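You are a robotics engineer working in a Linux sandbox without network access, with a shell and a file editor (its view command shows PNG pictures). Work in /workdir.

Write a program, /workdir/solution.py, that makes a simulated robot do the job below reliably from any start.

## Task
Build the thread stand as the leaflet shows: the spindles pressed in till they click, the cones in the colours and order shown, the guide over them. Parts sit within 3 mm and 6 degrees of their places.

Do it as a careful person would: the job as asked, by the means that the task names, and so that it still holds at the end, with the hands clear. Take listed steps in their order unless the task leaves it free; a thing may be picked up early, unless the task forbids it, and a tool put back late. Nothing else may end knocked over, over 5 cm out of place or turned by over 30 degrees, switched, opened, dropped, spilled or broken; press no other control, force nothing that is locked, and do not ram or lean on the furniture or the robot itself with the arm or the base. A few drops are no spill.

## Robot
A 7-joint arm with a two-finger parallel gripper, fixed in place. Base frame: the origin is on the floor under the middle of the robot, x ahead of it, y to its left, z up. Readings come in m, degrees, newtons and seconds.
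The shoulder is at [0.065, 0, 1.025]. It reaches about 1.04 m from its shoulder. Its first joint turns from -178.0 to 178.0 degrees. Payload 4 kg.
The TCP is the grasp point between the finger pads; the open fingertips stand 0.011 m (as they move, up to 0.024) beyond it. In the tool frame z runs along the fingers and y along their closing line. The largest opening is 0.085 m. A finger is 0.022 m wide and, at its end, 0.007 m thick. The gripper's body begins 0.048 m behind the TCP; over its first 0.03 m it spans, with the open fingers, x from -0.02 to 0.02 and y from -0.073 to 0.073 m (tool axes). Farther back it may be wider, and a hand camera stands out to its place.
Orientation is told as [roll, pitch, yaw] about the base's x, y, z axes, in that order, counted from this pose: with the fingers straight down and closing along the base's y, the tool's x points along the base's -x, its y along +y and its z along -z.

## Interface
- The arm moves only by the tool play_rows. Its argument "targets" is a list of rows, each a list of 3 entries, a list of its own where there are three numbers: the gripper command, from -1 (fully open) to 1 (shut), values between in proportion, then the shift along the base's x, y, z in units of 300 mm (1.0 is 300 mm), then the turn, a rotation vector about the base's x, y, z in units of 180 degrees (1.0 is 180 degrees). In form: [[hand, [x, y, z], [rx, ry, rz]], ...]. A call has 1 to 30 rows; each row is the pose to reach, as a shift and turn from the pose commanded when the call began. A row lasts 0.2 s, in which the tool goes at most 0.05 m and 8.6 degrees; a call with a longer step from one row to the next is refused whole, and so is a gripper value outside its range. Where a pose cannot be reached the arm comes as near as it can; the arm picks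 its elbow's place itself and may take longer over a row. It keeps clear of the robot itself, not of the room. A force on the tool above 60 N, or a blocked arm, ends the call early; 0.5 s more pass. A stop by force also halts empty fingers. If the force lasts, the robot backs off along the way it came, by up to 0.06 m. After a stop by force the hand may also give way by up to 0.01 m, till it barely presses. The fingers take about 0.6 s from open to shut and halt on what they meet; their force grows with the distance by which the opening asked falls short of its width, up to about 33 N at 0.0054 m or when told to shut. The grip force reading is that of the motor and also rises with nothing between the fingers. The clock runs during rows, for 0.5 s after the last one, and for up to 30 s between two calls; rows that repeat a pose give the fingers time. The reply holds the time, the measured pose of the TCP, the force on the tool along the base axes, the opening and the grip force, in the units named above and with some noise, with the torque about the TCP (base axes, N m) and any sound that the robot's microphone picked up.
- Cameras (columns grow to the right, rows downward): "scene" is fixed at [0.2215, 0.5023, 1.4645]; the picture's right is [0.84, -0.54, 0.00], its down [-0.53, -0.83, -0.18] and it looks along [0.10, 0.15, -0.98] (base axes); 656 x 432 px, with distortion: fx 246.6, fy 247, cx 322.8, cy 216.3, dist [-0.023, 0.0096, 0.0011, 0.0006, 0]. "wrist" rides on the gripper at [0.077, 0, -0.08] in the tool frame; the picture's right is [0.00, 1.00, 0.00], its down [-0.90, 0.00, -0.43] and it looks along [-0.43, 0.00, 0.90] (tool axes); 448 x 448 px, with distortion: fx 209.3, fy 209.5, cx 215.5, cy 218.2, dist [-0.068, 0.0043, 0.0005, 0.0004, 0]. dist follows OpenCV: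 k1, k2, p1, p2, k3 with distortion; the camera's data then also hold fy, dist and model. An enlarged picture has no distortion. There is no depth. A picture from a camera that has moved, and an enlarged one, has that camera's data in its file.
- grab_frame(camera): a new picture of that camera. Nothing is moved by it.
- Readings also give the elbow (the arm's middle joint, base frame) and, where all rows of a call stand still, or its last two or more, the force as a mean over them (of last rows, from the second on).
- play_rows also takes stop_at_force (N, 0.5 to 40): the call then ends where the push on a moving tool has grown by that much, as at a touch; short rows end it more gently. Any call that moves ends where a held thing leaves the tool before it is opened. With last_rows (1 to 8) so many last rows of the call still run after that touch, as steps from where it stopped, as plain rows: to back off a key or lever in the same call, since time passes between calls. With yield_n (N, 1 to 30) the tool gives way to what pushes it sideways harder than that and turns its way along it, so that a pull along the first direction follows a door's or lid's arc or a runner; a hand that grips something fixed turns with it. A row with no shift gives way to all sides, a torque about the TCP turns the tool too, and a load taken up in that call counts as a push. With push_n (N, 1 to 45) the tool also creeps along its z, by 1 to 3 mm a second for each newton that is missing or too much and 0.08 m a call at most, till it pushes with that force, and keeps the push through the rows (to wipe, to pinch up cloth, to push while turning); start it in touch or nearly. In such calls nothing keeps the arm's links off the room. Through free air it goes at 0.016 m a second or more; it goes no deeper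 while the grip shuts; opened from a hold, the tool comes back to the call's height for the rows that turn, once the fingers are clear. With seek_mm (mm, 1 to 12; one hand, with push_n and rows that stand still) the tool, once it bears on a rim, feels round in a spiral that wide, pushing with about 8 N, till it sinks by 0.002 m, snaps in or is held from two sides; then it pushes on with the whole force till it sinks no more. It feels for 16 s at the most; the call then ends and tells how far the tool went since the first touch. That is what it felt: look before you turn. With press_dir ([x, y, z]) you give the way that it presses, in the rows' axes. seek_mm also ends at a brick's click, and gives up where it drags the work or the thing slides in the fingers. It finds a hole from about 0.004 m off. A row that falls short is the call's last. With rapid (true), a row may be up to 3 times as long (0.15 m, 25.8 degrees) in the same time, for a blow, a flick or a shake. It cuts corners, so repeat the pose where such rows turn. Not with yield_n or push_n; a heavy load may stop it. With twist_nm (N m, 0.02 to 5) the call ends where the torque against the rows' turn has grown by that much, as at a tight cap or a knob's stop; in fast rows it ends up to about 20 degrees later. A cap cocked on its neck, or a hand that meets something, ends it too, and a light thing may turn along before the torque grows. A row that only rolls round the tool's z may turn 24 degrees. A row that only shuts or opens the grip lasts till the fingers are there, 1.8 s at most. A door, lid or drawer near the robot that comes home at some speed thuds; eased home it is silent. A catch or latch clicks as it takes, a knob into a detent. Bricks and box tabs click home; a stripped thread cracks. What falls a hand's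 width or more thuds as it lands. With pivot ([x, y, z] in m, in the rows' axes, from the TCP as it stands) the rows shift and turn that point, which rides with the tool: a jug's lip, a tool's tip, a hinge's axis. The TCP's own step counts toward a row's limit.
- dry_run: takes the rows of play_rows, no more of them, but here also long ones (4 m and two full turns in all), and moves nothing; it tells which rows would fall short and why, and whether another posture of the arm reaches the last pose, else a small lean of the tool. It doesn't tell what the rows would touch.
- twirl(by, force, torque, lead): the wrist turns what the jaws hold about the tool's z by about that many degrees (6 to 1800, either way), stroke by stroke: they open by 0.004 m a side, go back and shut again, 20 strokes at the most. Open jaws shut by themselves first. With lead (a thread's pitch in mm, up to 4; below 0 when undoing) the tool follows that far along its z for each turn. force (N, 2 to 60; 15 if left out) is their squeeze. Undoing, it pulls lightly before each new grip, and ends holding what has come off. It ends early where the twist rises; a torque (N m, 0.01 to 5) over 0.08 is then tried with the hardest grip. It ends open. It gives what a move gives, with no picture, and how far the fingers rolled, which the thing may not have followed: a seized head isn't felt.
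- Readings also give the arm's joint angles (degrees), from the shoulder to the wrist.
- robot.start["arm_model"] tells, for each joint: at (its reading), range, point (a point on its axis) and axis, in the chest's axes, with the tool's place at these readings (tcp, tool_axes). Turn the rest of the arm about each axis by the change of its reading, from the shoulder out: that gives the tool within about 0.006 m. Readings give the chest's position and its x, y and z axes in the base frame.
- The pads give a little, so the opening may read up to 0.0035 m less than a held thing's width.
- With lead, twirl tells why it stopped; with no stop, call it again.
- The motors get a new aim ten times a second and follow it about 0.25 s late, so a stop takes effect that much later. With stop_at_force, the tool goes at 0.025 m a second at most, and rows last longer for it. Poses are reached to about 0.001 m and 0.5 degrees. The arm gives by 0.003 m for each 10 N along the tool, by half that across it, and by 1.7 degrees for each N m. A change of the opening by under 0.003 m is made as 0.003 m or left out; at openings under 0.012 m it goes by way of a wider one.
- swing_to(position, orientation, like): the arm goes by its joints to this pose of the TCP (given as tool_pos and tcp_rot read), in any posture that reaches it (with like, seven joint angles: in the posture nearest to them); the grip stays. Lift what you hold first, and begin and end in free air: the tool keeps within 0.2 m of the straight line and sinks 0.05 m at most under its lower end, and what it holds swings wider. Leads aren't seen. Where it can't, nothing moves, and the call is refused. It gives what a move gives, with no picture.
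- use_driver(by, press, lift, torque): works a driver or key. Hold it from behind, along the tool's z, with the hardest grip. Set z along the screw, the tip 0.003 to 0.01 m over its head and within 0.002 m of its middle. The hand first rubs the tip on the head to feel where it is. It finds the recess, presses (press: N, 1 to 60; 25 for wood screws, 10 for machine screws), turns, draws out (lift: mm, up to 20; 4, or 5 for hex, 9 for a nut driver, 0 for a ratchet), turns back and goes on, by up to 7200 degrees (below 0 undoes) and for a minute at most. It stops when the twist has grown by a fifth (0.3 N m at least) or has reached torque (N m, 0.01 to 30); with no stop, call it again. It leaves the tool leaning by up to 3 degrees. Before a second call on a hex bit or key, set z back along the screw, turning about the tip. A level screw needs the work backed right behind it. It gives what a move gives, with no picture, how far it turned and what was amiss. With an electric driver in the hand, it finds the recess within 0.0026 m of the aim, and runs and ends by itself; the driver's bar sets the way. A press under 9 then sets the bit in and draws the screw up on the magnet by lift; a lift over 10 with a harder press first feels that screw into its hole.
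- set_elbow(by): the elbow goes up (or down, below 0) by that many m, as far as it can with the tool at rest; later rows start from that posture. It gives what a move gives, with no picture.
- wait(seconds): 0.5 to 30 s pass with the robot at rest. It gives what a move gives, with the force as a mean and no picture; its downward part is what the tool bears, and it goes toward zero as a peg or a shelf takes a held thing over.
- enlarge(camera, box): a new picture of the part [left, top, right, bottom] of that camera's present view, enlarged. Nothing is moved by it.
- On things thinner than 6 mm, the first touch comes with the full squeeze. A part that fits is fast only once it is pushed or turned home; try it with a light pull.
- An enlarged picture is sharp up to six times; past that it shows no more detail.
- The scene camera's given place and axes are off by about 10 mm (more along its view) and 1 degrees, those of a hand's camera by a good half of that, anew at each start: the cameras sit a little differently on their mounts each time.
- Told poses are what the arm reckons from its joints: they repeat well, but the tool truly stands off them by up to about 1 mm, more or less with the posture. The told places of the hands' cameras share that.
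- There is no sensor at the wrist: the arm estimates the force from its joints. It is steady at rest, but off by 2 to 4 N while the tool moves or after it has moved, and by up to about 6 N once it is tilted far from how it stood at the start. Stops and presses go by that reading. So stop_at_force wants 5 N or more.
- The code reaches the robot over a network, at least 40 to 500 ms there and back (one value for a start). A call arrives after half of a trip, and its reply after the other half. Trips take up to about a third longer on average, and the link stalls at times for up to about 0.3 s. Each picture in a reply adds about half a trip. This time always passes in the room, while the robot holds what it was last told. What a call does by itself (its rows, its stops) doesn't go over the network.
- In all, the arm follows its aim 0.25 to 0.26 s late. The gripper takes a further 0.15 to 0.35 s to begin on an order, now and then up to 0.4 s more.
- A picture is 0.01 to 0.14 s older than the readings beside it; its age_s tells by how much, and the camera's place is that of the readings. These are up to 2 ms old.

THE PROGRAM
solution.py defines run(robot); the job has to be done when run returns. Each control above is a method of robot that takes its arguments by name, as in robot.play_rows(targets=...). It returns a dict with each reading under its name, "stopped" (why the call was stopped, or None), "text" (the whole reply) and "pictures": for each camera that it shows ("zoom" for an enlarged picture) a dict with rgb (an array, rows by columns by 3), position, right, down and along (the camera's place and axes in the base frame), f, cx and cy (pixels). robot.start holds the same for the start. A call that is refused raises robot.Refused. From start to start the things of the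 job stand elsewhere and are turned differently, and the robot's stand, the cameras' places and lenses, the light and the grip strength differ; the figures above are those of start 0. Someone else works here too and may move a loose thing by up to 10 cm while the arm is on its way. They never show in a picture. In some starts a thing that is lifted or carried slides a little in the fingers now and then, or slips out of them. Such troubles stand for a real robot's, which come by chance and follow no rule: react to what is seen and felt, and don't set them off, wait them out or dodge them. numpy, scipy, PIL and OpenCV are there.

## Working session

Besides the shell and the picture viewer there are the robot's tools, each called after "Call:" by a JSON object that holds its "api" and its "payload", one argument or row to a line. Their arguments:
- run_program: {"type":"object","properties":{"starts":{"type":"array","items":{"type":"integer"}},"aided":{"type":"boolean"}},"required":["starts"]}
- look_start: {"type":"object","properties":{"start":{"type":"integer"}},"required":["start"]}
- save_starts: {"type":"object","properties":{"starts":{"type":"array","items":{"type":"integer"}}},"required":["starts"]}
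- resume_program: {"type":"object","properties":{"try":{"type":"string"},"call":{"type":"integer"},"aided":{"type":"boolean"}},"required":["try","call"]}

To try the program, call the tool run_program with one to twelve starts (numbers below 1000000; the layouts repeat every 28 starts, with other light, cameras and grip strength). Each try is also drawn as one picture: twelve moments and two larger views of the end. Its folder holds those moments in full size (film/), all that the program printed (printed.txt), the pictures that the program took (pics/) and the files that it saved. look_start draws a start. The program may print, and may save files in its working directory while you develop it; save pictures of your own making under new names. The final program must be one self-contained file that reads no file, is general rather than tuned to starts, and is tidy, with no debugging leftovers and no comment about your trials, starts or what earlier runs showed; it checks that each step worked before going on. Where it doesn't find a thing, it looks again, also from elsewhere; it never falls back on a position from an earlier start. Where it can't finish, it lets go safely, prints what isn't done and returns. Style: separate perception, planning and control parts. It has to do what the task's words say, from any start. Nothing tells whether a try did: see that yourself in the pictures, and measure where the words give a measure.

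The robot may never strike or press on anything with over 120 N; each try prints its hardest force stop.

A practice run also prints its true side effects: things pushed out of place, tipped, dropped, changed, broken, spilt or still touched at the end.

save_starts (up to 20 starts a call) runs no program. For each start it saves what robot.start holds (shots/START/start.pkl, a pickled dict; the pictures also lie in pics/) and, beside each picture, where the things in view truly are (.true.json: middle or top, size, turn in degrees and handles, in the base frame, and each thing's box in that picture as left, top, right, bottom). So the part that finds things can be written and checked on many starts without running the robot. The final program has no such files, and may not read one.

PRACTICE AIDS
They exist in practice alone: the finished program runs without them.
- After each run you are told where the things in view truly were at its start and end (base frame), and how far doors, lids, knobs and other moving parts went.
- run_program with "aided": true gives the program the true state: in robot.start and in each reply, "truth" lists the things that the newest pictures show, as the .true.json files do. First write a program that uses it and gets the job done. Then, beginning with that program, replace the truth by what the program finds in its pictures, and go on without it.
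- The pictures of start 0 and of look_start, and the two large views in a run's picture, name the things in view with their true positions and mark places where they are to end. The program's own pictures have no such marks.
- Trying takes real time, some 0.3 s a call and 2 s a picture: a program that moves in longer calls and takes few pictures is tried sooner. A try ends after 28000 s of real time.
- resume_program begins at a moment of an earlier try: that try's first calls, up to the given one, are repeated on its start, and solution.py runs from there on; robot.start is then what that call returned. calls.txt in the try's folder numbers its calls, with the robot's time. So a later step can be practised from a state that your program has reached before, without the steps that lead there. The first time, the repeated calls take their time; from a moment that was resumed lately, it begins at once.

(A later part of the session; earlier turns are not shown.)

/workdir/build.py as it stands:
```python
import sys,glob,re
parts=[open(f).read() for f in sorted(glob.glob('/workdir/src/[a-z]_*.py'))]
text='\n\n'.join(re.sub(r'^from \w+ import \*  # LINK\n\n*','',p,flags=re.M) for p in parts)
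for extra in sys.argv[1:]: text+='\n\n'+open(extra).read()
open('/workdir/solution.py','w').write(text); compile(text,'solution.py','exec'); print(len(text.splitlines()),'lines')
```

Call:
{"api": "run_program", "payload": {
  "starts": [1014,1009,1019,1024],
  "aided": true
}}

```text
start 1014: the program ran to its end; ended at 1324 s after 564 calls; force stops 0; side effects: none; picture: runs/035_start1014/film.png
truly, at the start (base frame, m): cone holder middle [0.365, 0.322, 0.77], turned -176.0 degrees; white thread cone middle [0.021, 0.639, 0.805], turned -147.0 degrees; cone holder middle [0.463, 0.181, 0.768], turned -22.0 degrees; red thread cone middle [0.259, 0.883, 0.761], turned -44.0 degrees; cone holder middle [0.459, 0.372, 0.77], turned -45.0 degrees; yellow thread cone middle [0.09, 0.6, 0.805], turned -45.0 degrees; cone holder middle [0.542, 0.308, 0.77], turned 169.0 degrees; blue thread cone middle [0.162, 0.693, 0.805], turned -128.0 degrees; mast middle [0.293, 0.505, 0.764], turned -132.0 degrees; thread guide middle [0.223, 0.441, 0.757], turned 136.0 degrees; spindle middle [0.508, 0.458, 0.805], turned -45.0 degrees; spindle middle [0.538, 0.428, 0.805], turned -45.0 degrees; spindle middle [0.568, 0.398, 0.805], turned -45.0 degrees; spindle middle [0.599, 0.367, 0.805], turned -45.0 degrees
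truly, at the end (base frame, m): cone holder middle [0.373, 0.534, 0.788], turned -130.0 degrees; white thread cone middle [0.269, 0.637, 0.827], turned -149.0 degrees; cone holder middle [0.426, 0.481, 0.788], turned -7.0 degrees; red thread cone middle [0.32, 0.585, 0.827], turned -45.0 degrees; cone holder middle [0.269, 0.639, 0.788], turned -41.0 degrees; yellow thread cone middle [0.373, 0.533, 0.827], turned -58.0 degrees; cone holder middle [0.32, 0.586, 0.788], turned 138.0 degrees; blue thread cone middle [0.425, 0.48, 0.827], turned -125.0 degrees; mast middle [0.382, 0.595, 0.888], turned 135.0 degrees; thread guide middle [0.362, 0.575, 1.001], turned -45.0 degrees; spindle middle [0.268, 0.638, 0.81], turned -60.0 degrees; spindle middle [0.425, 0.481, 0.81], turned -45.0 degrees; spindle middle [0.373, 0.533, 0.81], turned -45.0 degrees; spindle middle [0.321, 0.586, 0.81], turned -45.0 degrees; thread stand job board middle [0.302, 0.515, 0.758], turned -45.0 degrees; thread stand base middle [0.357, 0.57, 0.773], turned -45.0 degrees
Setback: the part slipped out of the fingers
Setback: the part is caught on something
Setback: the part slipped out of the fingers
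Setback: the part is caught on something
Setback: the part slipped out of the fingers
Setback: the part is caught on something
Setback: the part slipped out of the fingers
Setback: the part slipped out of the fingers
Setback: the part slipped out of the fingers
Setback: the part is caught on something
Setback: a part isn't where it was
Setback: the hand met something on its way to the part
Setback: the part slipped out of the fingers
Setback: the part is caught on something
The thread stand is built.
calls 564 real 3992 cpu 334 MB 282

start 1009: the program ran to its end; ended at 1008 s after 538 calls; force stops 0; side effects: none; picture: runs/035_start1009/film.png
truly, at the start (base frame, m): cone holder middle [0.424, 0.266, 0.77], turned -45.0 degrees; white thread cone middle [0.063, 0.659, 0.805], turned 47.0 degrees; cone holder middle [0.485, 0.171, 0.77], turned -8.0 degrees; red thread cone middle [0.263, 0.702, 0.805], turned -45.0 degrees; cone holder middle [0.495, 0.337, 0.77], turned -45.0 degrees; yellow thread cone middle [0.138, 0.58, 0.805], turned -69.0 degrees; cone holder middle [0.614, 0.249, 0.766], turned 111.0 degrees; blue thread cone middle [0.196, 0.635, 0.805], turned -45.0 degrees; mast middle [0.328, 0.47, 0.764], turned -131.0 degrees; thread guide middle [0.275, 0.416, 0.77], turned -45.0 degrees; spindle middle [0.543, 0.423, 0.805], turned -45.0 degrees; spindle middle [0.573, 0.393, 0.805], turned -45.0 degrees; spindle middle [0.604, 0.362, 0.805], turned -45.0 degrees; spindle middle [0.634, 0.332, 0.805], turned -45.0 degrees; thread stand job board middle [0.338, 0.48, 0.758], turned -45.0 degrees; thread stand base middle [0.393, 0.535, 0.773], turned -45.0 degrees
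truly, at the end (base frame, m): cone holder middle [0.356, 0.551, 0.788], turned -90.0 degrees; white thread cone middle [0.304, 0.602, 0.827], turned 44.0 degrees; cone holder middle [0.461, 0.446, 0.788], turned -9.0 degrees; red thread cone middle [0.356, 0.551, 0.827], turned -37.0 degrees; cone holder middle [0.304, 0.603, 0.788], turned -31.0 degrees; yellow thread cone middle [0.408, 0.498, 0.827], turned -70.0 degrees; cone holder middle [0.409, 0.499, 0.788], turned 98.0 degrees; blue thread cone middle [0.46, 0.445, 0.827], turned -45.0 degrees; mast middle [0.418, 0.56, 0.888], turned 135.0 degrees; thread guide middle [0.398, 0.54, 1.001], turned -45.0 degrees; spindle middle [0.409, 0.498, 0.81], turned -45.0 degrees; spindle middle [0.356, 0.55, 0.81], turned -45.0 degrees; spindle middle [0.304, 0.603, 0.81], turned -46.0 degrees; spindle middle [0.461, 0.446, 0.81], turned 0.0 degrees; thread stand job board middle [0.338, 0.48, 0.758], turned -45.0 degrees; thread stand base middle [0.393, 0.535, 0.773], turned -45.0 degrees
Setback: the part slipped out of the fingers
Setback: the part is caught on something
Setback: the part slipped out of the fingers
Setback: the part is caught on something
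Setback: the part slipped out of the fingers
Setback: the part is caught on something
Setback: the part slipped out of the fingers
Setback: the part slipped out of the fingers
Setback: the part slipped out of the fingers
Setback: the part is caught on something
Setback: a part isn't where it was
Setback: the part slipped out of the fingers
Setback: the part is caught on something
The thread stand is built.
calls 538 real 3068 cpu 186 MB 282

start 1019: the program ran to its end; ended at 1004 s after 536 calls; force stops 0; side effects: none; picture: runs/035_start1019/film.png
truly, at the start (base frame, m): cone holder middle [0.354, 0.316, 0.77], turned -32.0 degrees; white thread cone middle [0.035, 0.711, 0.805], turned -176.0 degrees; cone holder middle [0.469, 0.177, 0.767], turned 42.0 degrees; red thread cone middle [0.228, 0.738, 0.805], turned -45.0 degrees; cone holder middle [0.459, 0.372, 0.77], turned -45.0 degrees; yellow thread cone middle [0.097, 0.617, 0.805], turned 50.0 degrees; cone holder middle [0.536, 0.304, 0.77], turned 56.0 degrees; blue thread cone middle [0.161, 0.67, 0.805], turned -45.0 degrees; mast middle [0.293, 0.505, 0.764], turned -131.0 degrees; thread guide middle [0.239, 0.452, 0.77], turned -45.0 degrees; spindle middle [0.508, 0.458, 0.805], turned -45.0 degrees; spindle middle [0.538, 0.428, 0.805], turned -45.0 degrees; spindle middle [0.568, 0.398, 0.805], turned -45.0 degrees; spindle middle [0.599, 0.367, 0.805], turned -45.0 degrees; thread stand job board middle [0.302, 0.515, 0.758], turned -45.0 degrees; green thread cone middle [0.136, 0.766, 0.805], turned -45.0 degrees
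truly, at the end (base frame, m): cone holder middle [0.373, 0.534, 0.788], turned 18.0 degrees; white thread cone middle [0.269, 0.638, 0.827], turned 169.0 degrees; cone holder middle [0.426, 0.481, 0.788], turned 59.0 degrees; red thread cone middle [0.321, 0.586, 0.827], turned -42.0 degrees; cone holder middle [0.269, 0.638, 0.788], turned -30.0 degrees; yellow thread cone middle [0.372, 0.534, 0.827], turned 50.0 degrees; cone holder middle [0.321, 0.586, 0.788], turned 26.0 degrees; blue thread cone middle [0.426, 0.481, 0.827], turned -43.0 degrees; mast middle [0.383, 0.595, 0.888], turned 135.0 degrees; thread guide middle [0.363, 0.575, 1.001], turned -45.0 degrees; spindle middle [0.269, 0.638, 0.81], turned -60.0 degrees; spindle middle [0.426, 0.481, 0.81], turned -45.0 degrees; spindle middle [0.373, 0.533, 0.81], turned -45.0 degrees; spindle middle [0.321, 0.586, 0.81], turned -47.0 degrees; thread stand job board middle [0.303, 0.515, 0.758], turned -45.0 degrees; thread stand base middle [0.358, 0.57, 0.773], turned -45.0 degrees
Setback: the part slipped out of the fingers
Setback: the part is caught on something
Setback: the part slipped out of the fingers
Setback: the part is caught on something
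Setback: the part slipped out of the fingers
Setback: the part is caught on something
Setback: the part slipped out of the fingers
Setback: the part slipped out of the fingers
Setback: the part slipped out of the fingers
Setback: the part is caught on something
Setback: a part isn't where it was
Setback: the part slipped out of the fingers
Setback: the part is caught on something
The thread stand is built.
calls 536 real 3134 cpu 216 MB 281

start 1024: the program ran to its end; ended at 1071 s after 521 calls; force stops 0; side effects: none; picture: runs/035_start1024/film.png
truly, at the start (base frame, m): cone holder middle [0.308, 0.26, 0.77], turned 19.0 degrees; white thread cone middle [-0.079, 0.609, 0.805], turned -18.0 degrees; cone holder middle [0.375, 0.16, 0.767], turned -92.0 degrees; red thread cone middle [0.122, 0.702, 0.805], turned -45.0 degrees; cone holder middle [0.353, 0.337, 0.77], turned -45.0 degrees; yellow thread cone middle [0.017, 0.558, 0.805], turned 149.0 degrees; cone holder middle [0.416, 0.275, 0.77], turned -45.0 degrees; blue thread cone middle [0.055, 0.635, 0.805], turned -45.0 degrees; mast middle [0.186, 0.47, 0.764], turned -131.0 degrees; thread guide middle [0.133, 0.416, 0.77], turned -45.0 degrees; spindle middle [0.401, 0.423, 0.805], turned -45.0 degrees; spindle middle [0.432, 0.393, 0.805], turned -45.0 degrees; spindle middle [0.462, 0.362, 0.805], turned -45.0 degrees; spindle middle [0.493, 0.332, 0.805], turned -45.0 degrees; thread stand job board middle [0.196, 0.479, 0.758], turned -45.0 degrees; thread stand base middle [0.252, 0.535, 0.773], turned -45.0 degrees
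truly, at the end (base frame, m): cone holder middle [0.267, 0.499, 0.788], turned 80.0 degrees; white thread cone middle [0.162, 0.602, 0.827], turned -20.0 degrees; cone holder middle [0.32, 0.446, 0.788], turned -90.0 degrees; red thread cone middle [0.214, 0.55, 0.827], turned -44.0 degrees; cone holder middle [0.162, 0.603, 0.788], turned -15.0 degrees; yellow thread cone middle [0.266, 0.498, 0.827], turned 134.0 degrees; cone holder middle [0.215, 0.55, 0.788], turned -104.0 degrees; blue thread cone middle [0.319, 0.446, 0.827], turned -45.0 degrees; mast middle [0.277, 0.56, 0.888], turned 135.0 degrees; thread guide middle [0.257, 0.539, 1.001], turned -45.0 degrees; spindle middle [0.319, 0.446, 0.81], turned -45.0 degrees; thread stand base middle [0.252, 0.535, 0.773], turned -45.0 degrees; thread stand job board middle [0.196, 0.48, 0.758], turned -45.0 degrees; thread stand leaflet middle [0.378, 0.661, 0.873], turned -45.0 degrees; green thread cone middle [0.03, 0.73, 0.805], turned -45.0 degrees
Setback: the part slipped out of the fingers
Setback: the part is caught on something
Setback: the part slipped out of the fingers
Setback: the part is caught on something
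Setback: the part slipped out of the fingers
Setback: the part is caught on something
Setback: the part slipped out of the fingers
Setback: the part slipped out of the fingers
Setback: the part slipped out of the fingers
Setback: the part is caught on something
Setback: a part isn't where it was
Setback: the part slipped out of the fingers
Setback: the part is caught on something
The thread stand is built.
calls 521 real 3229 cpu 197 MB 281
```

```bash
cd /workdir && grep -A7 "TEST" runs/035_start1014/notes.txt | grep -E "TEST|faked|feel|put_back|SETBACK" | cut -c1-150; echo; for s in 1009 1019 1024; do grep -B8 -A1 "isn't where" runs/035_start$s/notes.txt | cut -c1-200; echo; done; grep -B12 -A3 -E "isn't where|met something" runs/035_start1014/notes.txt | cut -c1-200
```

```text
  21 TEST spindle regrip 8
  24   faked, width 8.0
  24 feel SETBACK the part slipped out of the fingers
  24 take SETBACK the part slipped out of the fingers
  26 feel free False way [-0. -0. -1.] f7 got 0.1 of 118.5 F[ 2.1  1.  -0.9] w8.0
  29 put_back w21.6 F[ 1.9  0.4 -2.5]
  46 TEST spindle caught 10
  47   faked, width 8.0
  47 feel free False way [0. 0. 1.] f14 got 10.0 of 45.0 F[ 2.1 -0.6 -1.2] w8.0
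  48 feel free True way [-0. -0. -1.] f16 got 10.3 of 10.0 F[ 2.1 -0.1  1.2] w8.0
  49 take SETBACK the part is caught on something
 144 TEST cone holder regrip 2
 147   faked, width 33.6
 147 feel SETBACK the part slipped out of the fingers
 147 take SETBACK the part slipped out of the fingers
 149 feel free False way [-0. -0. -1.] f7 got 0.0 of 32.5 F[ 2.7  0.2 -0.3] w33.6
 152 put_back w46.4 F[ 1.6  0.8 -2.2]
 163 TEST cone holder caught 10
 164   faked, width 32.8
 164 feel free False way [0. 0. 1.] f14 got 9.7 of 45.0 F[ 1.5  1.  -2.9] w32.8
 165 feel free True way [-0. -0. -1.] f16 got 10.0 of 9.7 F[ 1.   2.3 -1.3] w32.8
 166 take SETBACK the part is caught on something
 171 feel free True way [-0.   0.7 -0.7] f7 got 69.9 of 70.0 F[ 1.3  1.3 -0.4] w53.6
 259 TEST cone regrip 30
 262   faked, width 33.2
 262 feel SETBACK the part slipped out of the fingers
 262 take SETBACK the part slipped out of the fingers
 264 feel free False way [-0. -0. -1.] f7 got 0.0 of 120.4 F[ 2.4 -1.   1.9] w33.2
 267 put_back w54.4 F[ 1.6  1.2 -1.9]
 278 TEST cone caught 15
 279   faked, width 40.4
 279 feel free False way [0. 0. 1.] f14 got 14.9 of 45.0 F[ 0.8  0.3 -1.5] w40.4
 280 feel free True way [-0. -0. -1.] f16 got 15.3 of 14.9 F[ 0.5  0.5 -0.8] w40.4
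 281 take SETBACK the part is caught on something
 286 feel free True way [-0.1  0.3 -0.9] f7 got 71.0 of 70.0 F[2.7 0.5 0.6] w60.8
 289 TEST cone regrip 60
 292   faked, width 0.0
 292 feel SETBACK the part slipped out of the fingers
 292 take SETBACK the part slipped out of the fingers
 304 TEST cone regrip 15
 307   faked, width 36.8
 307 feel SETBACK the part slipped out of the fingers
 307 take SETBACK the part slipped out of the fingers
 309 feel free False way [-0. -0. -1.] f7 got 0.0 of 105.8 F[ 2.8  0.6 -0.5] w36.8
 312 put_back w54.0 F[ 2.   1.5 -0.4]
 433 TEST mast regrip 0
 436   faked, width 12.0
 436 feel SETBACK the part slipped out of the fingers
 436 take SETBACK the part slipped out of the fingers
 438 feel free False way [-0. -0. -1.] f7 got -0.1 of 29.9 F[ 1.5  0.5 -1.3] w12.0
 441 put_back w25.2 F[-0.1  0.  -3. ]
 453 TEST mast caught 10
 454   faked, width 12.0
 454 feel free False way [0. 0. 1.] f14 got 10.0 of 45.0 F[ 1.2 -0.9 -0.4] w12.0
 455 feel free True way [-0. -0. -1.] f16 got 10.0 of 10.0 F[ 1.2 -1.   1.5] w12.0
 456 take SETBACK the part is caught on something
 460 take SETBACK a part isn't where it was
 472 TEST guide regrip 0
 475   faked, width 20.4
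 475 feel SETBACK the part slipped out of the fingers
 475 take SETBACK the part slipped out of the fingers
 477 feel free False way [-0. -0. -1.] f7 got 0.0 of 31.2 F[1.2 0.5 1.5] w20.4
 480 put_back w33.6 F[ 0.5 -1.  -0.4]
 513 TEST guide caught 10
 514   faked, width 20.8
 514 feel free False way [0. 0. 1.] f14 got 9.7 of 45.0 F[ 0.3 -0.7 -1.1] w20.8
 515 feel free True way [-0. -0. -1.] f16 got 9.4 of 9.7 F[ 3.  -0.5  1.6] w20.8
 516 take SETBACK the part is caught on something
 522 feel free True way [-0.3 -0.3 -0.9] f7 got 70.6 of 70.0 F[0.4 0.4 0.4] w40.8

 433   locate_gripped mast 0.76 d[0.4 -0.4 0.3 -0.2 0.2 0.4]
 433 TEST mast caught 10
 434   faked, width 12.0
 434 feel free False way [0. 0. 1.] f14 got 9.9 of 45.0 F[-0.6 -0.1 -3.7] w12.0
 435 feel free True way [-0. -0. -1.] f16 got 9.1 of 9.9 F[ 0.2 -0.2 -2.8] w12.0
 436 take SETBACK the part is caught on something
 437 plan white mast c4.0 o25 take[54.6 -116.6 30.0 172.5 0.0 -49.9] leave[-0.0 22.3 192.1 -92.1 -92.1 -51.1] 
 441   relocate mast 0.66 d[-7.0 -6.1 -0.4 -3.5 -1.3 0.1]
 441 take SETBACK a part isn't where it was
 441 plan white mast c2.9 o20 take[52.9 -116.8 32.8 174.2 0.4 -44.9] leave[-0.0 22.3 192.1 -92.1 -92.1 -51.1] 

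 433 TEST mast caught 10
 434   faked, width 12.0
 434 feel free False way [0. 0. 1.] f14 got 9.5 of 45.0 F[-1.  -0.6 -1. ] w12.0
 435 feel free True way [-0. -0. -1.] f16 got 9.1 of 9.5 F[-0.2  0.4 -0.1] w12.0
 436 take SETBACK the part is caught on something
 437 plan white mast c4.6 o25 take[54.0 -116.6 30.2 -172.8 -1.4 49.6] leave[0.0 22.3 192.1 -92.1 -92.1 -51.1] 
 441   relocate mast 0.67 d[-4.9 -9.8 -2.1 0.1 1.5 -0.2]
 441   relocate mast 0.78 d[-1.7 2.0 0.0 -0.0 -0.0 0.0]
 441 take SETBACK a part isn't where it was
 441 plan white mast c7.4 o20 take[64.8 -117.8 27.1 166.7 0.8 -67.3] leave[0.0 17.4 202.2 -100.2 -100.2 -42.5] 

 432 TEST mast caught 10
 433   faked, width 11.9
 433 feel free False way [0. 0. 1.] f14 got 9.6 of 45.0 F[ 2.2 -0.9 -3. ] w11.9
 434 feel free True way [-0. -0. -1.] f16 got 8.7 of 9.6 F[ 2.7 -1.3 -0.4] w11.9
 435 take SETBACK the part is caught on something
 436 plan white mast c3.8 o25 take[58.7 -117.3 28.9 -165.8 -0.9 67.7] leave[0.0 23.6 196.3 -100.2 -100.2 -42.5] 
 439   relocate mast 0.36 d[-0.2 3.1 2.4 -2.6 -4.0 0.0]
 439   relocate mast 0.69 d[-8.5 -5.3 -3.1 -1.2 -2.8 0.1]
 439 take SETBACK a part isn't where it was
 439 plan white mast c3.1 o20 take[57.7 -117.7 27.7 164.6 0.4 -72.5] leave[0.0 24.7 198.3 -104.1 -104.1 -37.9] 

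 446 plan white mast c3.0 o25 take[-39.7 -108.3 30.2 0.7 160.0 -0.0] leave[-0.0 22.1 175.9 -83.7 -83.7 -58.6] 
 449   relocate mast 0.83 d[-0.3 -0.8 3.7 0.5 1.0 -0.1]
 449   relocate mast 0.81 d[1.2 -0.9 0.0 -0.0 -0.0 -0.2]
 450 feel free True way [ 0.2 -0.2 -0.9] f7 got 70.0 of 70.0 F[ 1.7 -1.2  0.9] w37.6
 453   locate_gripped mast 0.90 d[-0.1 -0.1 0.1 -0.0 0.2 0.2]
 453 TEST mast caught 10
 454   faked, width 12.0
 454 feel free False way [0. 0. 1.] f14 got 10.0 of 45.0 F[ 1.2 -0.9 -0.4] w12.0
 455 feel free True way [-0. -0. -1.] f16 got 10.0 of 10.0 F[ 1.2 -1.   1.5] w12.0
 456 take SETBACK the part is caught on something
 457 plan white mast c3.8 o20 take[-30.1 -108.5 30.1 0.5 148.3 0.3] leave[-0.0 22.3 168.1 -92.1 -92.1 -51.1] 
 460   relocate mast 0.67 d[-6.1 -6.0 -1.9 -1.0 3.6 0.2]
 460 take SETBACK a part isn't where it was
 460 plan white mast c4.4 o20 take[-20.7 -117.0 27.3 0.3 178.1 0.1] leave[-0.0 23.7 159.0 -72.2 -72.2 -67.3] 
 463   relocate mast 0.87 d[0.6 -0.4 -1.6 0.6 -0.8 0.1]
 463   relocate mast 0.86 d[-0.2 0.2 0.0 -0.0 -0.0 -0.0]
 464 feel free False way [ 0. -0. -1.] f7 got 65.5 of 70.0 F[ 2.8 -1.8  1.3] w32.4
 465 take SETBACK the hand met something on its way to the part
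 465 plan teal guide c7.9 o20 take[-3.9 -208.8 32.4 -125.9 -128.4 -0.4] leave[-170.1 -86.5 32.8 -0.1 178.6 0.1] PARK
 468   relocate guide 0.88 d[-0.3 -1.0 -0.2 -0.2 0.3 -0.1]
 469 feel free True way [-0. -0. -1.] f7 got 70.5 of 70.0 F[ 2.3 -0.2  1. ] w41.2
```

```bash
cd /workdir && python3 build.py && cp solution.py tmp/final_036.py && cp -r src tmp/src_036 && md5sum solution.py && diff tmp/final_027.py solution.py; awk 'length>120' solution.py | wc -l; grep -n -E "truth|open\(|pickle|TEST|_note" solution.py; ls runs | sed -E 's/.*start//' | sort -n | uniq | tr '\n' ' '; ls shots 2>/dev/null | sort -n | tr '\n' ' '
```

```text
2404 lines
d2554863aab18749d1849fb71cc48627  solution.py
1712a1713,1717
>     @property
>     def slipped(self):
>         """Whether the gripped part got away in the last call; the fingers may still be closing after it."""
>         return self.held_width is not None and (not self.holds or "left the tool" in str(self.stopped))
> 
1725c1730
<             if self.held_width is not None and not self.holds:
---
>             if self.slipped:
1816c1821
<             arm.move([start], pace=0.3)
---
>             arm.feel(arm.aim, -UP, creep(self.height_over(start)), self.PUSH)
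2311a2317,2318
>         if self.arm.slipped:    # should the fingers catch it again, it is only set down on the spot
>             self.misses += 2 * self.MOST_MISSES
0
0 1 2 3 4 5 6 7 8 9 10 11 12 13 14 15 16 17 18 19 20 21 22 23 24 25 26 27 116 122 123 124 125 126 127 134 140 146 149 167 168 174 177 190 195 196 224 252 280 1008 1009 1010 1014 1015 1016 1017 1018 1019 1020 1022 1024 1025 1026 1027 1028 1029 1030 1033 1035 0 1 2 3 4 5 6 7 8 9 10 11 12 13 14 15 16 17 18 19 20 21 22 23 24 25 26 27 28 34 37 55 56 62 
```

Call:
{"api": "run_program", "payload": {
  "starts": [2016,2017,2018,2019,2020,2021,2022,2023,2024,2025]
}}

```text
start 2016: the program ran to its end; ended at 713 s after 361 calls; force stops 0; side effects: none; picture: runs/036_start2016/film.png
truly, at the start (base frame, m): cone holder middle [0.295, 0.337, 0.77], turned 129.0 degrees; white thread cone middle [-0.003, 0.714, 0.805], turned 73.0 degrees; cone holder middle [0.404, 0.177, 0.766], turned 115.0 degrees; red thread cone middle [0.219, 0.862, 0.761], turned -59.0 degrees; cone holder middle [0.389, 0.372, 0.77], turned -45.0 degrees; yellow thread cone middle [-0.07, 0.632, 0.805], turned 146.0 degrees; cone holder middle [0.451, 0.31, 0.77], turned -45.0 degrees; blue thread cone middle [0.115, 0.705, 0.805], turned -19.0 degrees; mast middle [0.222, 0.505, 0.764], turned -132.0 degrees; thread guide middle [0.169, 0.452, 0.77], turned -45.0 degrees; spindle middle [0.437, 0.458, 0.805], turned -45.0 degrees; spindle middle [0.467, 0.428, 0.805], turned -45.0 degrees; spindle middle [0.498, 0.398, 0.805], turned -45.0 degrees; spindle middle [0.528, 0.367, 0.805], turned -45.0 degrees
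truly, at the end (base frame, m): cone holder middle [0.303, 0.534, 0.788], turned 174.0 degrees; white thread cone middle [0.198, 0.638, 0.827], turned 71.0 degrees; cone holder middle [0.25, 0.586, 0.788], turned 72.0 degrees; red thread cone middle [0.249, 0.586, 0.827], turned -9.0 degrees; cone holder middle [0.198, 0.638, 0.788], turned -13.0 degrees; yellow thread cone middle [0.302, 0.533, 0.827], turned 143.0 degrees; cone holder middle [0.355, 0.481, 0.788], turned -43.0 degrees; blue thread cone middle [0.354, 0.481, 0.827], turned -18.0 degrees; mast middle [0.312, 0.595, 0.888], turned 135.0 degrees; thread guide middle [0.292, 0.575, 1.001], turned -45.0 degrees; spindle middle [0.355, 0.481, 0.81], turned -45.0 degrees; spindle middle [0.302, 0.533, 0.81], turned -45.0 degrees; spindle middle [0.25, 0.586, 0.81], turned -45.0 degrees; spindle middle [0.198, 0.638, 0.81], turned -45.0 degrees; thread stand job board middle [0.232, 0.515, 0.758], turned -45.0 degrees; thread stand base middle [0.287, 0.57, 0.773], turned -45.0 degrees
The thread stand is built.

start 2017: the program ran to its end; ended at 577 s after 328 calls; force stops 0; side effects: none; picture: runs/036_start2017/film.png
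truly, at the start (base frame, m): cone holder middle [0.424, 0.266, 0.77], turned -45.0 degrees; white thread cone middle [0.064, 0.659, 0.805], turned 47.0 degrees; cone holder middle [0.485, 0.171, 0.77], turned -8.0 degrees; red thread cone middle [0.264, 0.702, 0.805], turned -45.0 degrees; cone holder middle [0.495, 0.337, 0.77], turned -45.0 degrees; yellow thread cone middle [0.139, 0.58, 0.805], turned -69.0 degrees; cone holder middle [0.614, 0.249, 0.766], turned 111.0 degrees; blue thread cone middle [0.197, 0.635, 0.805], turned -45.0 degrees; mast middle [0.328, 0.47, 0.764], turned -131.0 degrees; thread guide middle [0.275, 0.416, 0.77], turned -45.0 degrees; spindle middle [0.543, 0.423, 0.805], turned -45.0 degrees; spindle middle [0.573, 0.392, 0.805], turned -45.0 degrees; spindle middle [0.604, 0.362, 0.805], turned -45.0 degrees; spindle middle [0.634, 0.332, 0.805], turned -45.0 degrees; thread stand job board middle [0.338, 0.479, 0.758], turned -45.0 degrees; thread stand base middle [0.393, 0.535, 0.773], turned -45.0 degrees
truly, at the end (base frame, m): cone holder middle [0.409, 0.498, 0.788], turned -89.0 degrees; white thread cone middle [0.304, 0.603, 0.827], turned 51.0 degrees; cone holder middle [0.357, 0.551, 0.788], turned -33.0 degrees; red thread cone middle [0.356, 0.551, 0.827], turned -38.0 degrees; cone holder middle [0.462, 0.446, 0.788], turned -48.0 degrees; yellow thread cone middle [0.408, 0.498, 0.827], turned -72.0 degrees; cone holder middle [0.304, 0.603, 0.788], turned 114.0 degrees; blue thread cone middle [0.461, 0.445, 0.827], turned -47.0 degrees; mast middle [0.418, 0.559, 0.888], turned 45.0 degrees; thread guide middle [0.399, 0.539, 1.001], turned -45.0 degrees; spindle middle [0.461, 0.446, 0.81], turned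 -45.0 degrees; spindle middle [0.409, 0.498, 0.81], turned -45.0 degrees; spindle middle [0.356, 0.55, 0.81], turned -45.0 degrees; thread stand job board middle [0.338, 0.479, 0.758], turned -45.0 degrees; thread stand base middle [0.393, 0.535, 0.773], turned -45.0 degrees; thread stand leaflet middle [0.52, 0.661, 0.873], turned -45.0 degrees
The thread stand is built.

start 2018: the program ran to its end; ended at 571 s after 326 calls; force stops 0; side effects: none; picture: runs/036_start2018/film.png
truly, at the start (base frame, m): cone holder middle [0.424, 0.337, 0.77], turned -45.0 degrees; white thread cone middle [0.11, 0.75, 0.805], turned -105.0 degrees; cone holder middle [0.486, 0.274, 0.77], turned -45.0 degrees; red thread cone middle [0.264, 0.773, 0.805], turned -45.0 degrees; cone holder middle [0.495, 0.407, 0.77], turned -45.0 degrees; yellow thread cone middle [0.146, 0.623, 0.805], turned -68.0 degrees; cone holder middle [0.572, 0.306, 0.77], turned -53.0 degrees; blue thread cone middle [0.055, 0.666, 0.805], turned 126.0 degrees; mast middle [0.328, 0.54, 0.764], turned -131.0 degrees; thread guide middle [0.275, 0.487, 0.77], turned -45.0 degrees; spindle middle [0.543, 0.494, 0.805], turned -45.0 degrees; spindle middle [0.573, 0.463, 0.805], turned -45.0 degrees; spindle middle [0.604, 0.433, 0.805], turned -45.0 degrees; spindle middle [0.634, 0.402, 0.805], turned -45.0 degrees; thread stand job board middle [0.338, 0.55, 0.758], turned -45.0 degrees; thread stand base middle [0.393, 0.605, 0.773], turned -45.0 degrees
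truly, at the end (base frame, m): cone holder middle [0.409, 0.569, 0.788], turned 9.0 degrees; white thread cone middle [0.304, 0.673, 0.827], turned -113.0 degrees; cone holder middle [0.356, 0.621, 0.788], turned -87.0 degrees; red thread cone middle [0.357, 0.62, 0.827], turned -21.0 degrees; cone holder middle [0.461, 0.517, 0.788], turned -39.0 degrees; yellow thread cone middle [0.408, 0.569, 0.827], turned -63.0 degrees; cone holder middle [0.304, 0.674, 0.788], turned -72.0 degrees; blue thread cone middle [0.461, 0.516, 0.827], turned 131.0 degrees; mast middle [0.418, 0.63, 0.888], turned 45.0 degrees; thread guide middle [0.398, 0.611, 1.001], turned -45.0 degrees; spindle middle [0.461, 0.516, 0.81], turned -30.0 degrees; spindle middle [0.409, 0.569, 0.81], turned -30.0 degrees; spindle middle [0.356, 0.621, 0.81], turned -15.0 degrees; thread stand job board middle [0.338, 0.55, 0.758], turned -45.0 degrees; thread stand base middle [0.393, 0.605, 0.773], turned -45.0 degrees
The thread stand is built.

start 2019: the program ran to its end; ended at 553 s after 325 calls; force stops 0; side effects: none; picture: runs/036_start2019/film.png
truly, at the start (base frame, m): cone holder middle [0.353, 0.387, 0.77], turned 155.0 degrees; white thread cone middle [0.048, 0.683, 0.805], turned 50.0 degrees; cone holder middle [0.406, 0.258, 0.77], turned 174.0 degrees; red thread cone middle [-0.01, 0.796, 0.797], turned 171.0 degrees; cone holder middle [0.447, 0.436, 0.77], turned 126.0 degrees; yellow thread cone middle [0.082, 0.606, 0.805], turned 52.0 degrees; cone holder middle [0.542, 0.345, 0.77], turned 150.0 degrees; blue thread cone middle [0.126, 0.706, 0.805], turned -45.0 degrees; mast middle [0.257, 0.54, 0.764], turned -134.0 degrees;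 thread guide middle [0.204, 0.487, 0.77], turned -45.0 degrees; spindle middle [0.472, 0.494, 0.805], turned -45.0 degrees; spindle middle [0.503, 0.463, 0.805], turned -45.0 degrees; spindle middle [0.533, 0.433, 0.805], turned -45.0 degrees; spindle middle [0.563, 0.403, 0.805], turned -45.0 degrees; thread stand job board middle [0.267, 0.55, 0.758], turned -45.0 degrees; thread stand base middle [0.322, 0.605, 0.773], turned -45.0 degrees
truly, at the end (base frame, m): cone holder middle [0.286, 0.621, 0.788], turned -160.0 degrees; white thread cone middle [0.233, 0.673, 0.827], turned 50.0 degrees; cone holder middle [0.338, 0.569, 0.788], turned 118.0 degrees; red thread cone middle [0.286, 0.62, 0.827], turned -163.0 degrees; cone holder middle [0.391, 0.516, 0.788], turned 127.0 degrees; yellow thread cone middle [0.338, 0.569, 0.827], turned 53.0 degrees; cone holder middle [0.233, 0.674, 0.788], turned 162.0 degrees; blue thread cone middle [0.39, 0.517, 0.827], turned -44.0 degrees; mast middle [0.347, 0.63, 0.888], turned 45.0 degrees; thread guide middle [0.327, 0.61, 1.001], turned -45.0 degrees; spindle middle [0.39, 0.516, 0.81], turned -45.0 degrees; spindle middle [0.338, 0.569, 0.81], turned -45.0 degrees; spindle middle [0.285, 0.621, 0.81], turned -45.0 degrees; thread stand job board middle [0.267, 0.55, 0.758], turned -45.0 degrees; thread stand base middle [0.322, 0.605, 0.773], turned -45.0 degrees
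The thread stand is built.

start 2020: the program ran to its end; ended at 670 s after 363 calls; force stops 0; side effects: none; picture: runs/036_start2020/film.png
truly, at the start (base frame, m): cone holder middle [0.438, 0.219, 0.77], turned 137.0 degrees; white thread cone middle [0.039, 0.653, 0.805], turned -135.0 degrees; cone holder middle [0.496, 0.138, 0.767], turned 63.0 degrees; red thread cone middle [0.228, 0.667, 0.805], turned -45.0 degrees; cone holder middle [0.459, 0.301, 0.77], turned -45.0 degrees; yellow thread cone middle [0.0, 0.583, 0.805], turned -23.0 degrees; cone holder middle [0.571, 0.202, 0.766], turned 128.0 degrees; blue thread cone middle [0.12, 0.506, 0.805], turned 153.0 degrees; mast middle [0.293, 0.434, 0.764], turned -130.0 degrees; thread guide middle [0.239, 0.381, 0.77], turned -45.0 degrees; spindle middle [0.508, 0.388, 0.805], turned -45.0 degrees; spindle middle [0.538, 0.357, 0.805], turned -45.0 degrees; spindle middle [0.568, 0.327, 0.805], turned -45.0 degrees; spindle middle [0.599, 0.297, 0.805], turned -45.0 degrees; thread stand job board middle [0.302, 0.444, 0.758], turned -45.0 degrees; thread stand base middle [0.358, 0.499, 0.773], turned -45.0 degrees
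truly, at the end (base frame, m): cone holder middle [0.374, 0.463, 0.788], turned 93.0 degrees; white thread cone middle [0.269, 0.567, 0.827], turned -141.0 degrees; cone holder middle [0.321, 0.515, 0.788], turned 48.0 degrees; red thread cone middle [0.321, 0.515, 0.827], turned -40.0 degrees; cone holder middle [0.426, 0.411, 0.788], turned -71.0 degrees; yellow thread cone middle [0.373, 0.463, 0.827], turned -24.0 degrees; cone holder middle [0.269, 0.568, 0.788], turned 157.0 degrees; blue thread cone middle [0.426, 0.41, 0.827], turned 160.0 degrees; mast middle [0.383, 0.524, 0.888], turned 135.0 degrees; thread guide middle [0.363, 0.504, 1.001], turned -45.0 degrees; spindle middle [0.425, 0.41, 0.81], turned -29.0 degrees; thread stand job board middle [0.302, 0.444, 0.758], turned -45.0 degrees; thread stand base middle [0.358, 0.499, 0.773], turned -45.0 degrees; thread stand leaflet middle [0.489, 0.628, 0.873], turned -47.0 degrees; green thread cone middle [0.136, 0.695, 0.805], turned -45.0 degrees
Setback: the part slipped out of the fingers
Setback: the part slipped out of the fingers
The thread stand is built.

start 2021: the program ran to its end; ended at 751 s after 346 calls; force stops 0; side effects: none; picture: runs/036_start2021/film.png
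truly, at the start (base frame, m): cone holder middle [0.394, 0.206, 0.77], turned 148.0 degrees; white thread cone middle [0.003, 0.611, 0.805], turned -117.0 degrees; cone holder middle [0.448, 0.13, 0.77], turned 105.0 degrees; red thread cone middle [0.228, 0.667, 0.805], turned -45.0 degrees; cone holder middle [0.459, 0.301, 0.77], turned -45.0 degrees; yellow thread cone middle [0.1, 0.487, 0.805], turned -20.0 degrees; cone holder middle [0.542, 0.233, 0.77], turned -36.0 degrees; blue thread cone middle [0.161, 0.6, 0.805], turned -45.0 degrees; mast middle [0.293, 0.434, 0.764], turned -131.0 degrees; thread guide middle [0.239, 0.381, 0.77], turned -45.0 degrees; spindle middle [0.508, 0.388, 0.805], turned -45.0 degrees; spindle middle [0.538, 0.357, 0.805], turned -45.0 degrees; spindle middle [0.568, 0.327, 0.805], turned -45.0 degrees; spindle middle [0.599, 0.297, 0.805], turned -45.0 degrees; thread stand job board middle [0.302, 0.444, 0.758], turned -45.0 degrees; thread stand base middle [0.358, 0.499, 0.773], turned -45.0 degrees
truly, at the end (base frame, m): cone holder middle [0.373, 0.463, 0.788], turned 113.0 degrees; white thread cone middle [0.269, 0.567, 0.827], turned -114.0 degrees; cone holder middle [0.321, 0.515, 0.788], turned 63.0 degrees; red thread cone middle [0.321, 0.515, 0.827], turned -39.0 degrees; cone holder middle [0.425, 0.411, 0.788], turned -42.0 degrees; yellow thread cone middle [0.373, 0.463, 0.827], turned -20.0 degrees; cone holder middle [0.269, 0.568, 0.788], turned -16.0 degrees; blue thread cone middle [0.425, 0.411, 0.827], turned -45.0 degrees; mast middle [0.383, 0.524, 0.888], turned 45.0 degrees; thread guide middle [0.363, 0.504, 1.001], turned -45.0 degrees; spindle middle [0.426, 0.41, 0.81], turned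 -52.0 degrees; thread stand base middle [0.358, 0.499, 0.773], turned -45.0 degrees; thread stand job board middle [0.302, 0.444, 0.758], turned -45.0 degrees; thread stand leaflet middle [0.461, 0.659, 0.873], turned -45.0 degrees; green thread cone middle [0.136, 0.695, 0.805], turned -45.0 degrees
Setback: a part isn't where it was
Setback: the part slipped out of the fingers
The thread stand is built.

start 2022: the program ran to its end; ended at 694 s after 365 calls; force stops 0; side effects: none; picture: runs/036_start2022/film.png
truly, at the start (base frame, m): cone holder middle [0.366, 0.322, 0.77], turned -176.0 degrees; white thread cone middle [0.021, 0.639, 0.805], turned -147.0 degrees; cone holder middle [0.463, 0.181, 0.768], turned -22.0 degrees; red thread cone middle [0.259, 0.882, 0.761], turned -44.0 degrees; cone holder middle [0.46, 0.372, 0.77], turned -45.0 degrees; yellow thread cone middle [0.091, 0.6, 0.805], turned -45.0 degrees; cone holder middle [0.542, 0.308, 0.77], turned 169.0 degrees; blue thread cone middle [0.163, 0.693, 0.805], turned -128.0 degrees; mast middle [0.293, 0.505, 0.764], turned -132.0 degrees; thread guide middle [0.223, 0.441, 0.757], turned 136.0 degrees; spindle middle [0.508, 0.458, 0.805], turned -45.0 degrees; spindle middle [0.538, 0.428, 0.805], turned -45.0 degrees; spindle middle [0.569, 0.397, 0.805], turned -45.0 degrees; spindle middle [0.599, 0.367, 0.805], turned -45.0 degrees; thread stand job board middle [0.303, 0.515, 0.758], turned -45.0 degrees; thread stand base middle [0.358, 0.57, 0.773], turned -45.0 degrees
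truly, at the end (base frame, m): cone holder middle [0.374, 0.534, 0.788], turned -131.0 degrees; white thread cone middle [0.268, 0.638, 0.827], turned -146.0 degrees; cone holder middle [0.321, 0.586, 0.788], turned -37.0 degrees; red thread cone middle [0.321, 0.586, 0.827], turned -45.0 degrees; cone holder middle [0.426, 0.481, 0.788], turned -45.0 degrees; yellow thread cone middle [0.373, 0.533, 0.827], turned -44.0 degrees; cone holder middle [0.269, 0.638, 0.788], turned -179.0 degrees; blue thread cone middle [0.426, 0.481, 0.827], turned -130.0 degrees; mast middle [0.383, 0.595, 0.888], turned 45.0 degrees; thread guide middle [0.363, 0.575, 1.001], turned -45.0 degrees; spindle middle [0.426, 0.481, 0.81], turned -45.0 degrees; spindle middle [0.373, 0.533, 0.81], turned -45.0 degrees; spindle middle [0.321, 0.586, 0.81], turned -45.0 degrees; spindle middle [0.269, 0.638, 0.81], turned -45.0 degrees; thread stand job board middle [0.303, 0.515, 0.758], turned -45.0 degrees; thread stand base middle [0.358, 0.57, 0.773], turned -45.0 degrees
The thread stand is built.

start 2023: the program ran to its end; ended at 647 s after 327 calls; force stops 0; side effects: none; picture: runs/036_start2023/film.png
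truly, at the start (base frame, m): cone holder middle [0.366, 0.27, 0.77], turned -148.0 degrees; white thread cone middle [-0.045, 0.641, 0.805], turned -134.0 degrees; cone holder middle [0.445, 0.151, 0.766], turned -150.0 degrees; red thread cone middle [0.044, 0.658, 0.805], turned 140.0 degrees; cone holder middle [0.424, 0.337, 0.77], turned -45.0 degrees; yellow thread cone middle [0.055, 0.564, 0.805], turned -45.0 degrees; cone holder middle [0.486, 0.275, 0.77], turned -45.0 degrees; blue thread cone middle [0.193, 0.79, 0.796], turned 98.0 degrees; mast middle [0.257, 0.47, 0.764], turned -131.0 degrees; thread guide middle [0.204, 0.416, 0.77], turned -45.0 degrees; spindle middle [0.472, 0.423, 0.805], turned -45.0 degrees; spindle middle [0.503, 0.393, 0.805], turned -45.0 degrees; spindle middle [0.533, 0.362, 0.805], turned -45.0 degrees; spindle middle [0.563, 0.332, 0.805], turned -45.0 degrees; thread stand job board middle [0.267, 0.48, 0.758], turned -45.0 degrees; thread stand base middle [0.322, 0.535, 0.773], turned -45.0 degrees
truly, at the end (base frame, m): cone holder middle [0.338, 0.499, 0.788], turned 139.0 degrees; white thread cone middle [0.233, 0.602, 0.827], turned -133.0 degrees; cone holder middle [0.285, 0.551, 0.788], turned 179.0 degrees; red thread cone middle [0.285, 0.55, 0.827], turned 143.0 degrees; cone holder middle [0.233, 0.603, 0.788], turned -42.0 degrees; yellow thread cone middle [0.338, 0.497, 0.827], turned -45.0 degrees; cone holder middle [0.39, 0.446, 0.788], turned -35.0 degrees; blue thread cone middle [0.39, 0.446, 0.827], turned 108.0 degrees; mast middle [0.347, 0.56, 0.888], turned 45.0 degrees; thread guide middle [0.327, 0.54, 1.001], turned -45.0 degrees; spindle middle [0.39, 0.446, 0.81], turned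 -45.0 degrees; spindle middle [0.285, 0.55, 0.81], turned -46.0 degrees; thread stand job board middle [0.267, 0.48, 0.758], turned -45.0 degrees; thread stand base middle [0.322, 0.535, 0.773], turned -45.0 degrees; thread stand leaflet middle [0.503, 0.608, 0.873], turned -46.0 degrees
The thread stand is built.

start 2024: the program ran to its end; ended at 658 s after 356 calls; force stops 0; side effects: none; picture: runs/036_start2024/film.png
truly, at the start (base frame, m): cone holder middle [0.269, 0.362, 0.77], turned 98.0 degrees; white thread cone middle [-0.077, 0.685, 0.805], turned -119.0 degrees; cone holder middle [0.381, 0.241, 0.768], turned -105.0 degrees; red thread cone middle [0.122, 0.773, 0.805], turned -45.0 degrees; cone holder middle [0.407, 0.357, 0.77], turned -149.0 degrees; yellow thread cone middle [0.008, 0.642, 0.805], turned 159.0 degrees; cone holder middle [0.504, 0.477, 0.765], turned -115.0 degrees; blue thread cone middle [0.055, 0.706, 0.805], turned -45.0 degrees; mast middle [0.187, 0.54, 0.764], turned -131.0 degrees; thread guide middle [0.133, 0.487, 0.77], turned -45.0 degrees; spindle middle [0.402, 0.494, 0.805], turned -45.0 degrees; spindle middle [0.432, 0.463, 0.805], turned -45.0 degrees; spindle middle [0.462, 0.433, 0.805], turned -45.0 degrees; spindle middle [0.493, 0.402, 0.805], turned -45.0 degrees; thread stand job board middle [0.197, 0.55, 0.758], turned -45.0 degrees; thread stand base middle [0.252, 0.605, 0.773], turned -45.0 degrees
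truly, at the end (base frame, m): cone holder middle [0.162, 0.673, 0.788], turned 123.0 degrees; white thread cone middle [0.163, 0.673, 0.827], turned -125.0 degrees; cone holder middle [0.267, 0.569, 0.788], turned -150.0 degrees; red thread cone middle [0.215, 0.62, 0.827], turned -14.0 degrees; cone holder middle [0.214, 0.621, 0.788], turned -114.0 degrees; yellow thread cone middle [0.267, 0.568, 0.827], turned 155.0 degrees; cone holder middle [0.32, 0.517, 0.788], turned -95.0 degrees; blue thread cone middle [0.32, 0.516, 0.827], turned -43.0 degrees; mast middle [0.276, 0.63, 0.888], turned 45.0 degrees; thread guide middle [0.256, 0.61, 1.001], turned -45.0 degrees; spindle middle [0.32, 0.516, 0.81], turned -45.0 degrees; spindle middle [0.267, 0.568, 0.81], turned -45.0 degrees; spindle middle [0.215, 0.621, 0.81], turned -45.0 degrees; thread stand job board middle [0.197, 0.55, 0.758], turned -45.0 degrees; thread stand base middle [0.252, 0.605, 0.773], turned -45.0 degrees; thread stand leaflet middle [0.387, 0.735, 0.873], turned -45.0 degrees
Setback: a part isn't where it was
Setback: the blue cone doesn't sit right
The thread stand is built.

start 2025: the program ran to its end; ended at 753 s after 353 calls; force stops 0; side effects: none; picture: runs/036_start2025/film.png
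truly, at the start (base frame, m): cone holder middle [0.409, 0.262, 0.77], turned 81.0 degrees; white thread cone middle [0.098, 0.656, 0.805], turned -45.0 degrees; cone holder middle [0.486, 0.204, 0.77], turned -45.0 degrees; red thread cone middle [0.301, 0.842, 0.761], turned 120.0 degrees; cone holder middle [0.495, 0.337, 0.77], turned -45.0 degrees; yellow thread cone middle [0.091, 0.561, 0.805], turned -36.0 degrees; cone holder middle [0.678, 0.377, 0.765], turned -97.0 degrees; blue thread cone middle [0.177, 0.622, 0.805], turned 42.0 degrees; mast middle [0.328, 0.47, 0.764], turned -132.0 degrees; thread guide middle [0.275, 0.416, 0.77], turned -45.0 degrees; spindle middle [0.543, 0.423, 0.805], turned -45.0 degrees; spindle middle [0.573, 0.392, 0.805], turned -45.0 degrees; spindle middle [0.604, 0.362, 0.805], turned -45.0 degrees; spindle middle [0.634, 0.332, 0.805], turned -45.0 degrees; green thread cone middle [0.172, 0.73, 0.805], turned -45.0 degrees; thread stand job board middle [0.338, 0.479, 0.758], turned -45.0 degrees
truly, at the end (base frame, m): cone holder middle [0.304, 0.603, 0.788], turned 115.0 degrees; white thread cone middle [0.304, 0.602, 0.827], turned -43.0 degrees; cone holder middle [0.461, 0.446, 0.788], turned -48.0 degrees; red thread cone middle [0.356, 0.55, 0.827], turned -153.0 degrees; cone holder middle [0.356, 0.551, 0.788], turned -75.0 degrees; yellow thread cone middle [0.408, 0.498, 0.827], turned -36.0 degrees; cone holder middle [0.408, 0.498, 0.788], turned -112.0 degrees; blue thread cone middle [0.461, 0.446, 0.827], turned 35.0 degrees; mast middle [0.418, 0.56, 0.888], turned 45.0 degrees; thread guide middle [0.398, 0.54, 1.001], turned -45.0 degrees; spindle middle [0.461, 0.446, 0.81], turned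 -45.0 degrees; spindle middle [0.409, 0.498, 0.81], turned -45.0 degrees; spindle middle [0.356, 0.55, 0.81], turned -45.0 degrees; spindle middle [0.304, 0.603, 0.81], turned -45.0 degrees; thread stand job board middle [0.338, 0.479, 0.758], turned -45.0 degrees; thread stand base middle [0.393, 0.535, 0.773], turned -45.0 degrees
Setback: a part isn't where it was
Setback: there is no way to take the cone holder
The thread stand is built.
```

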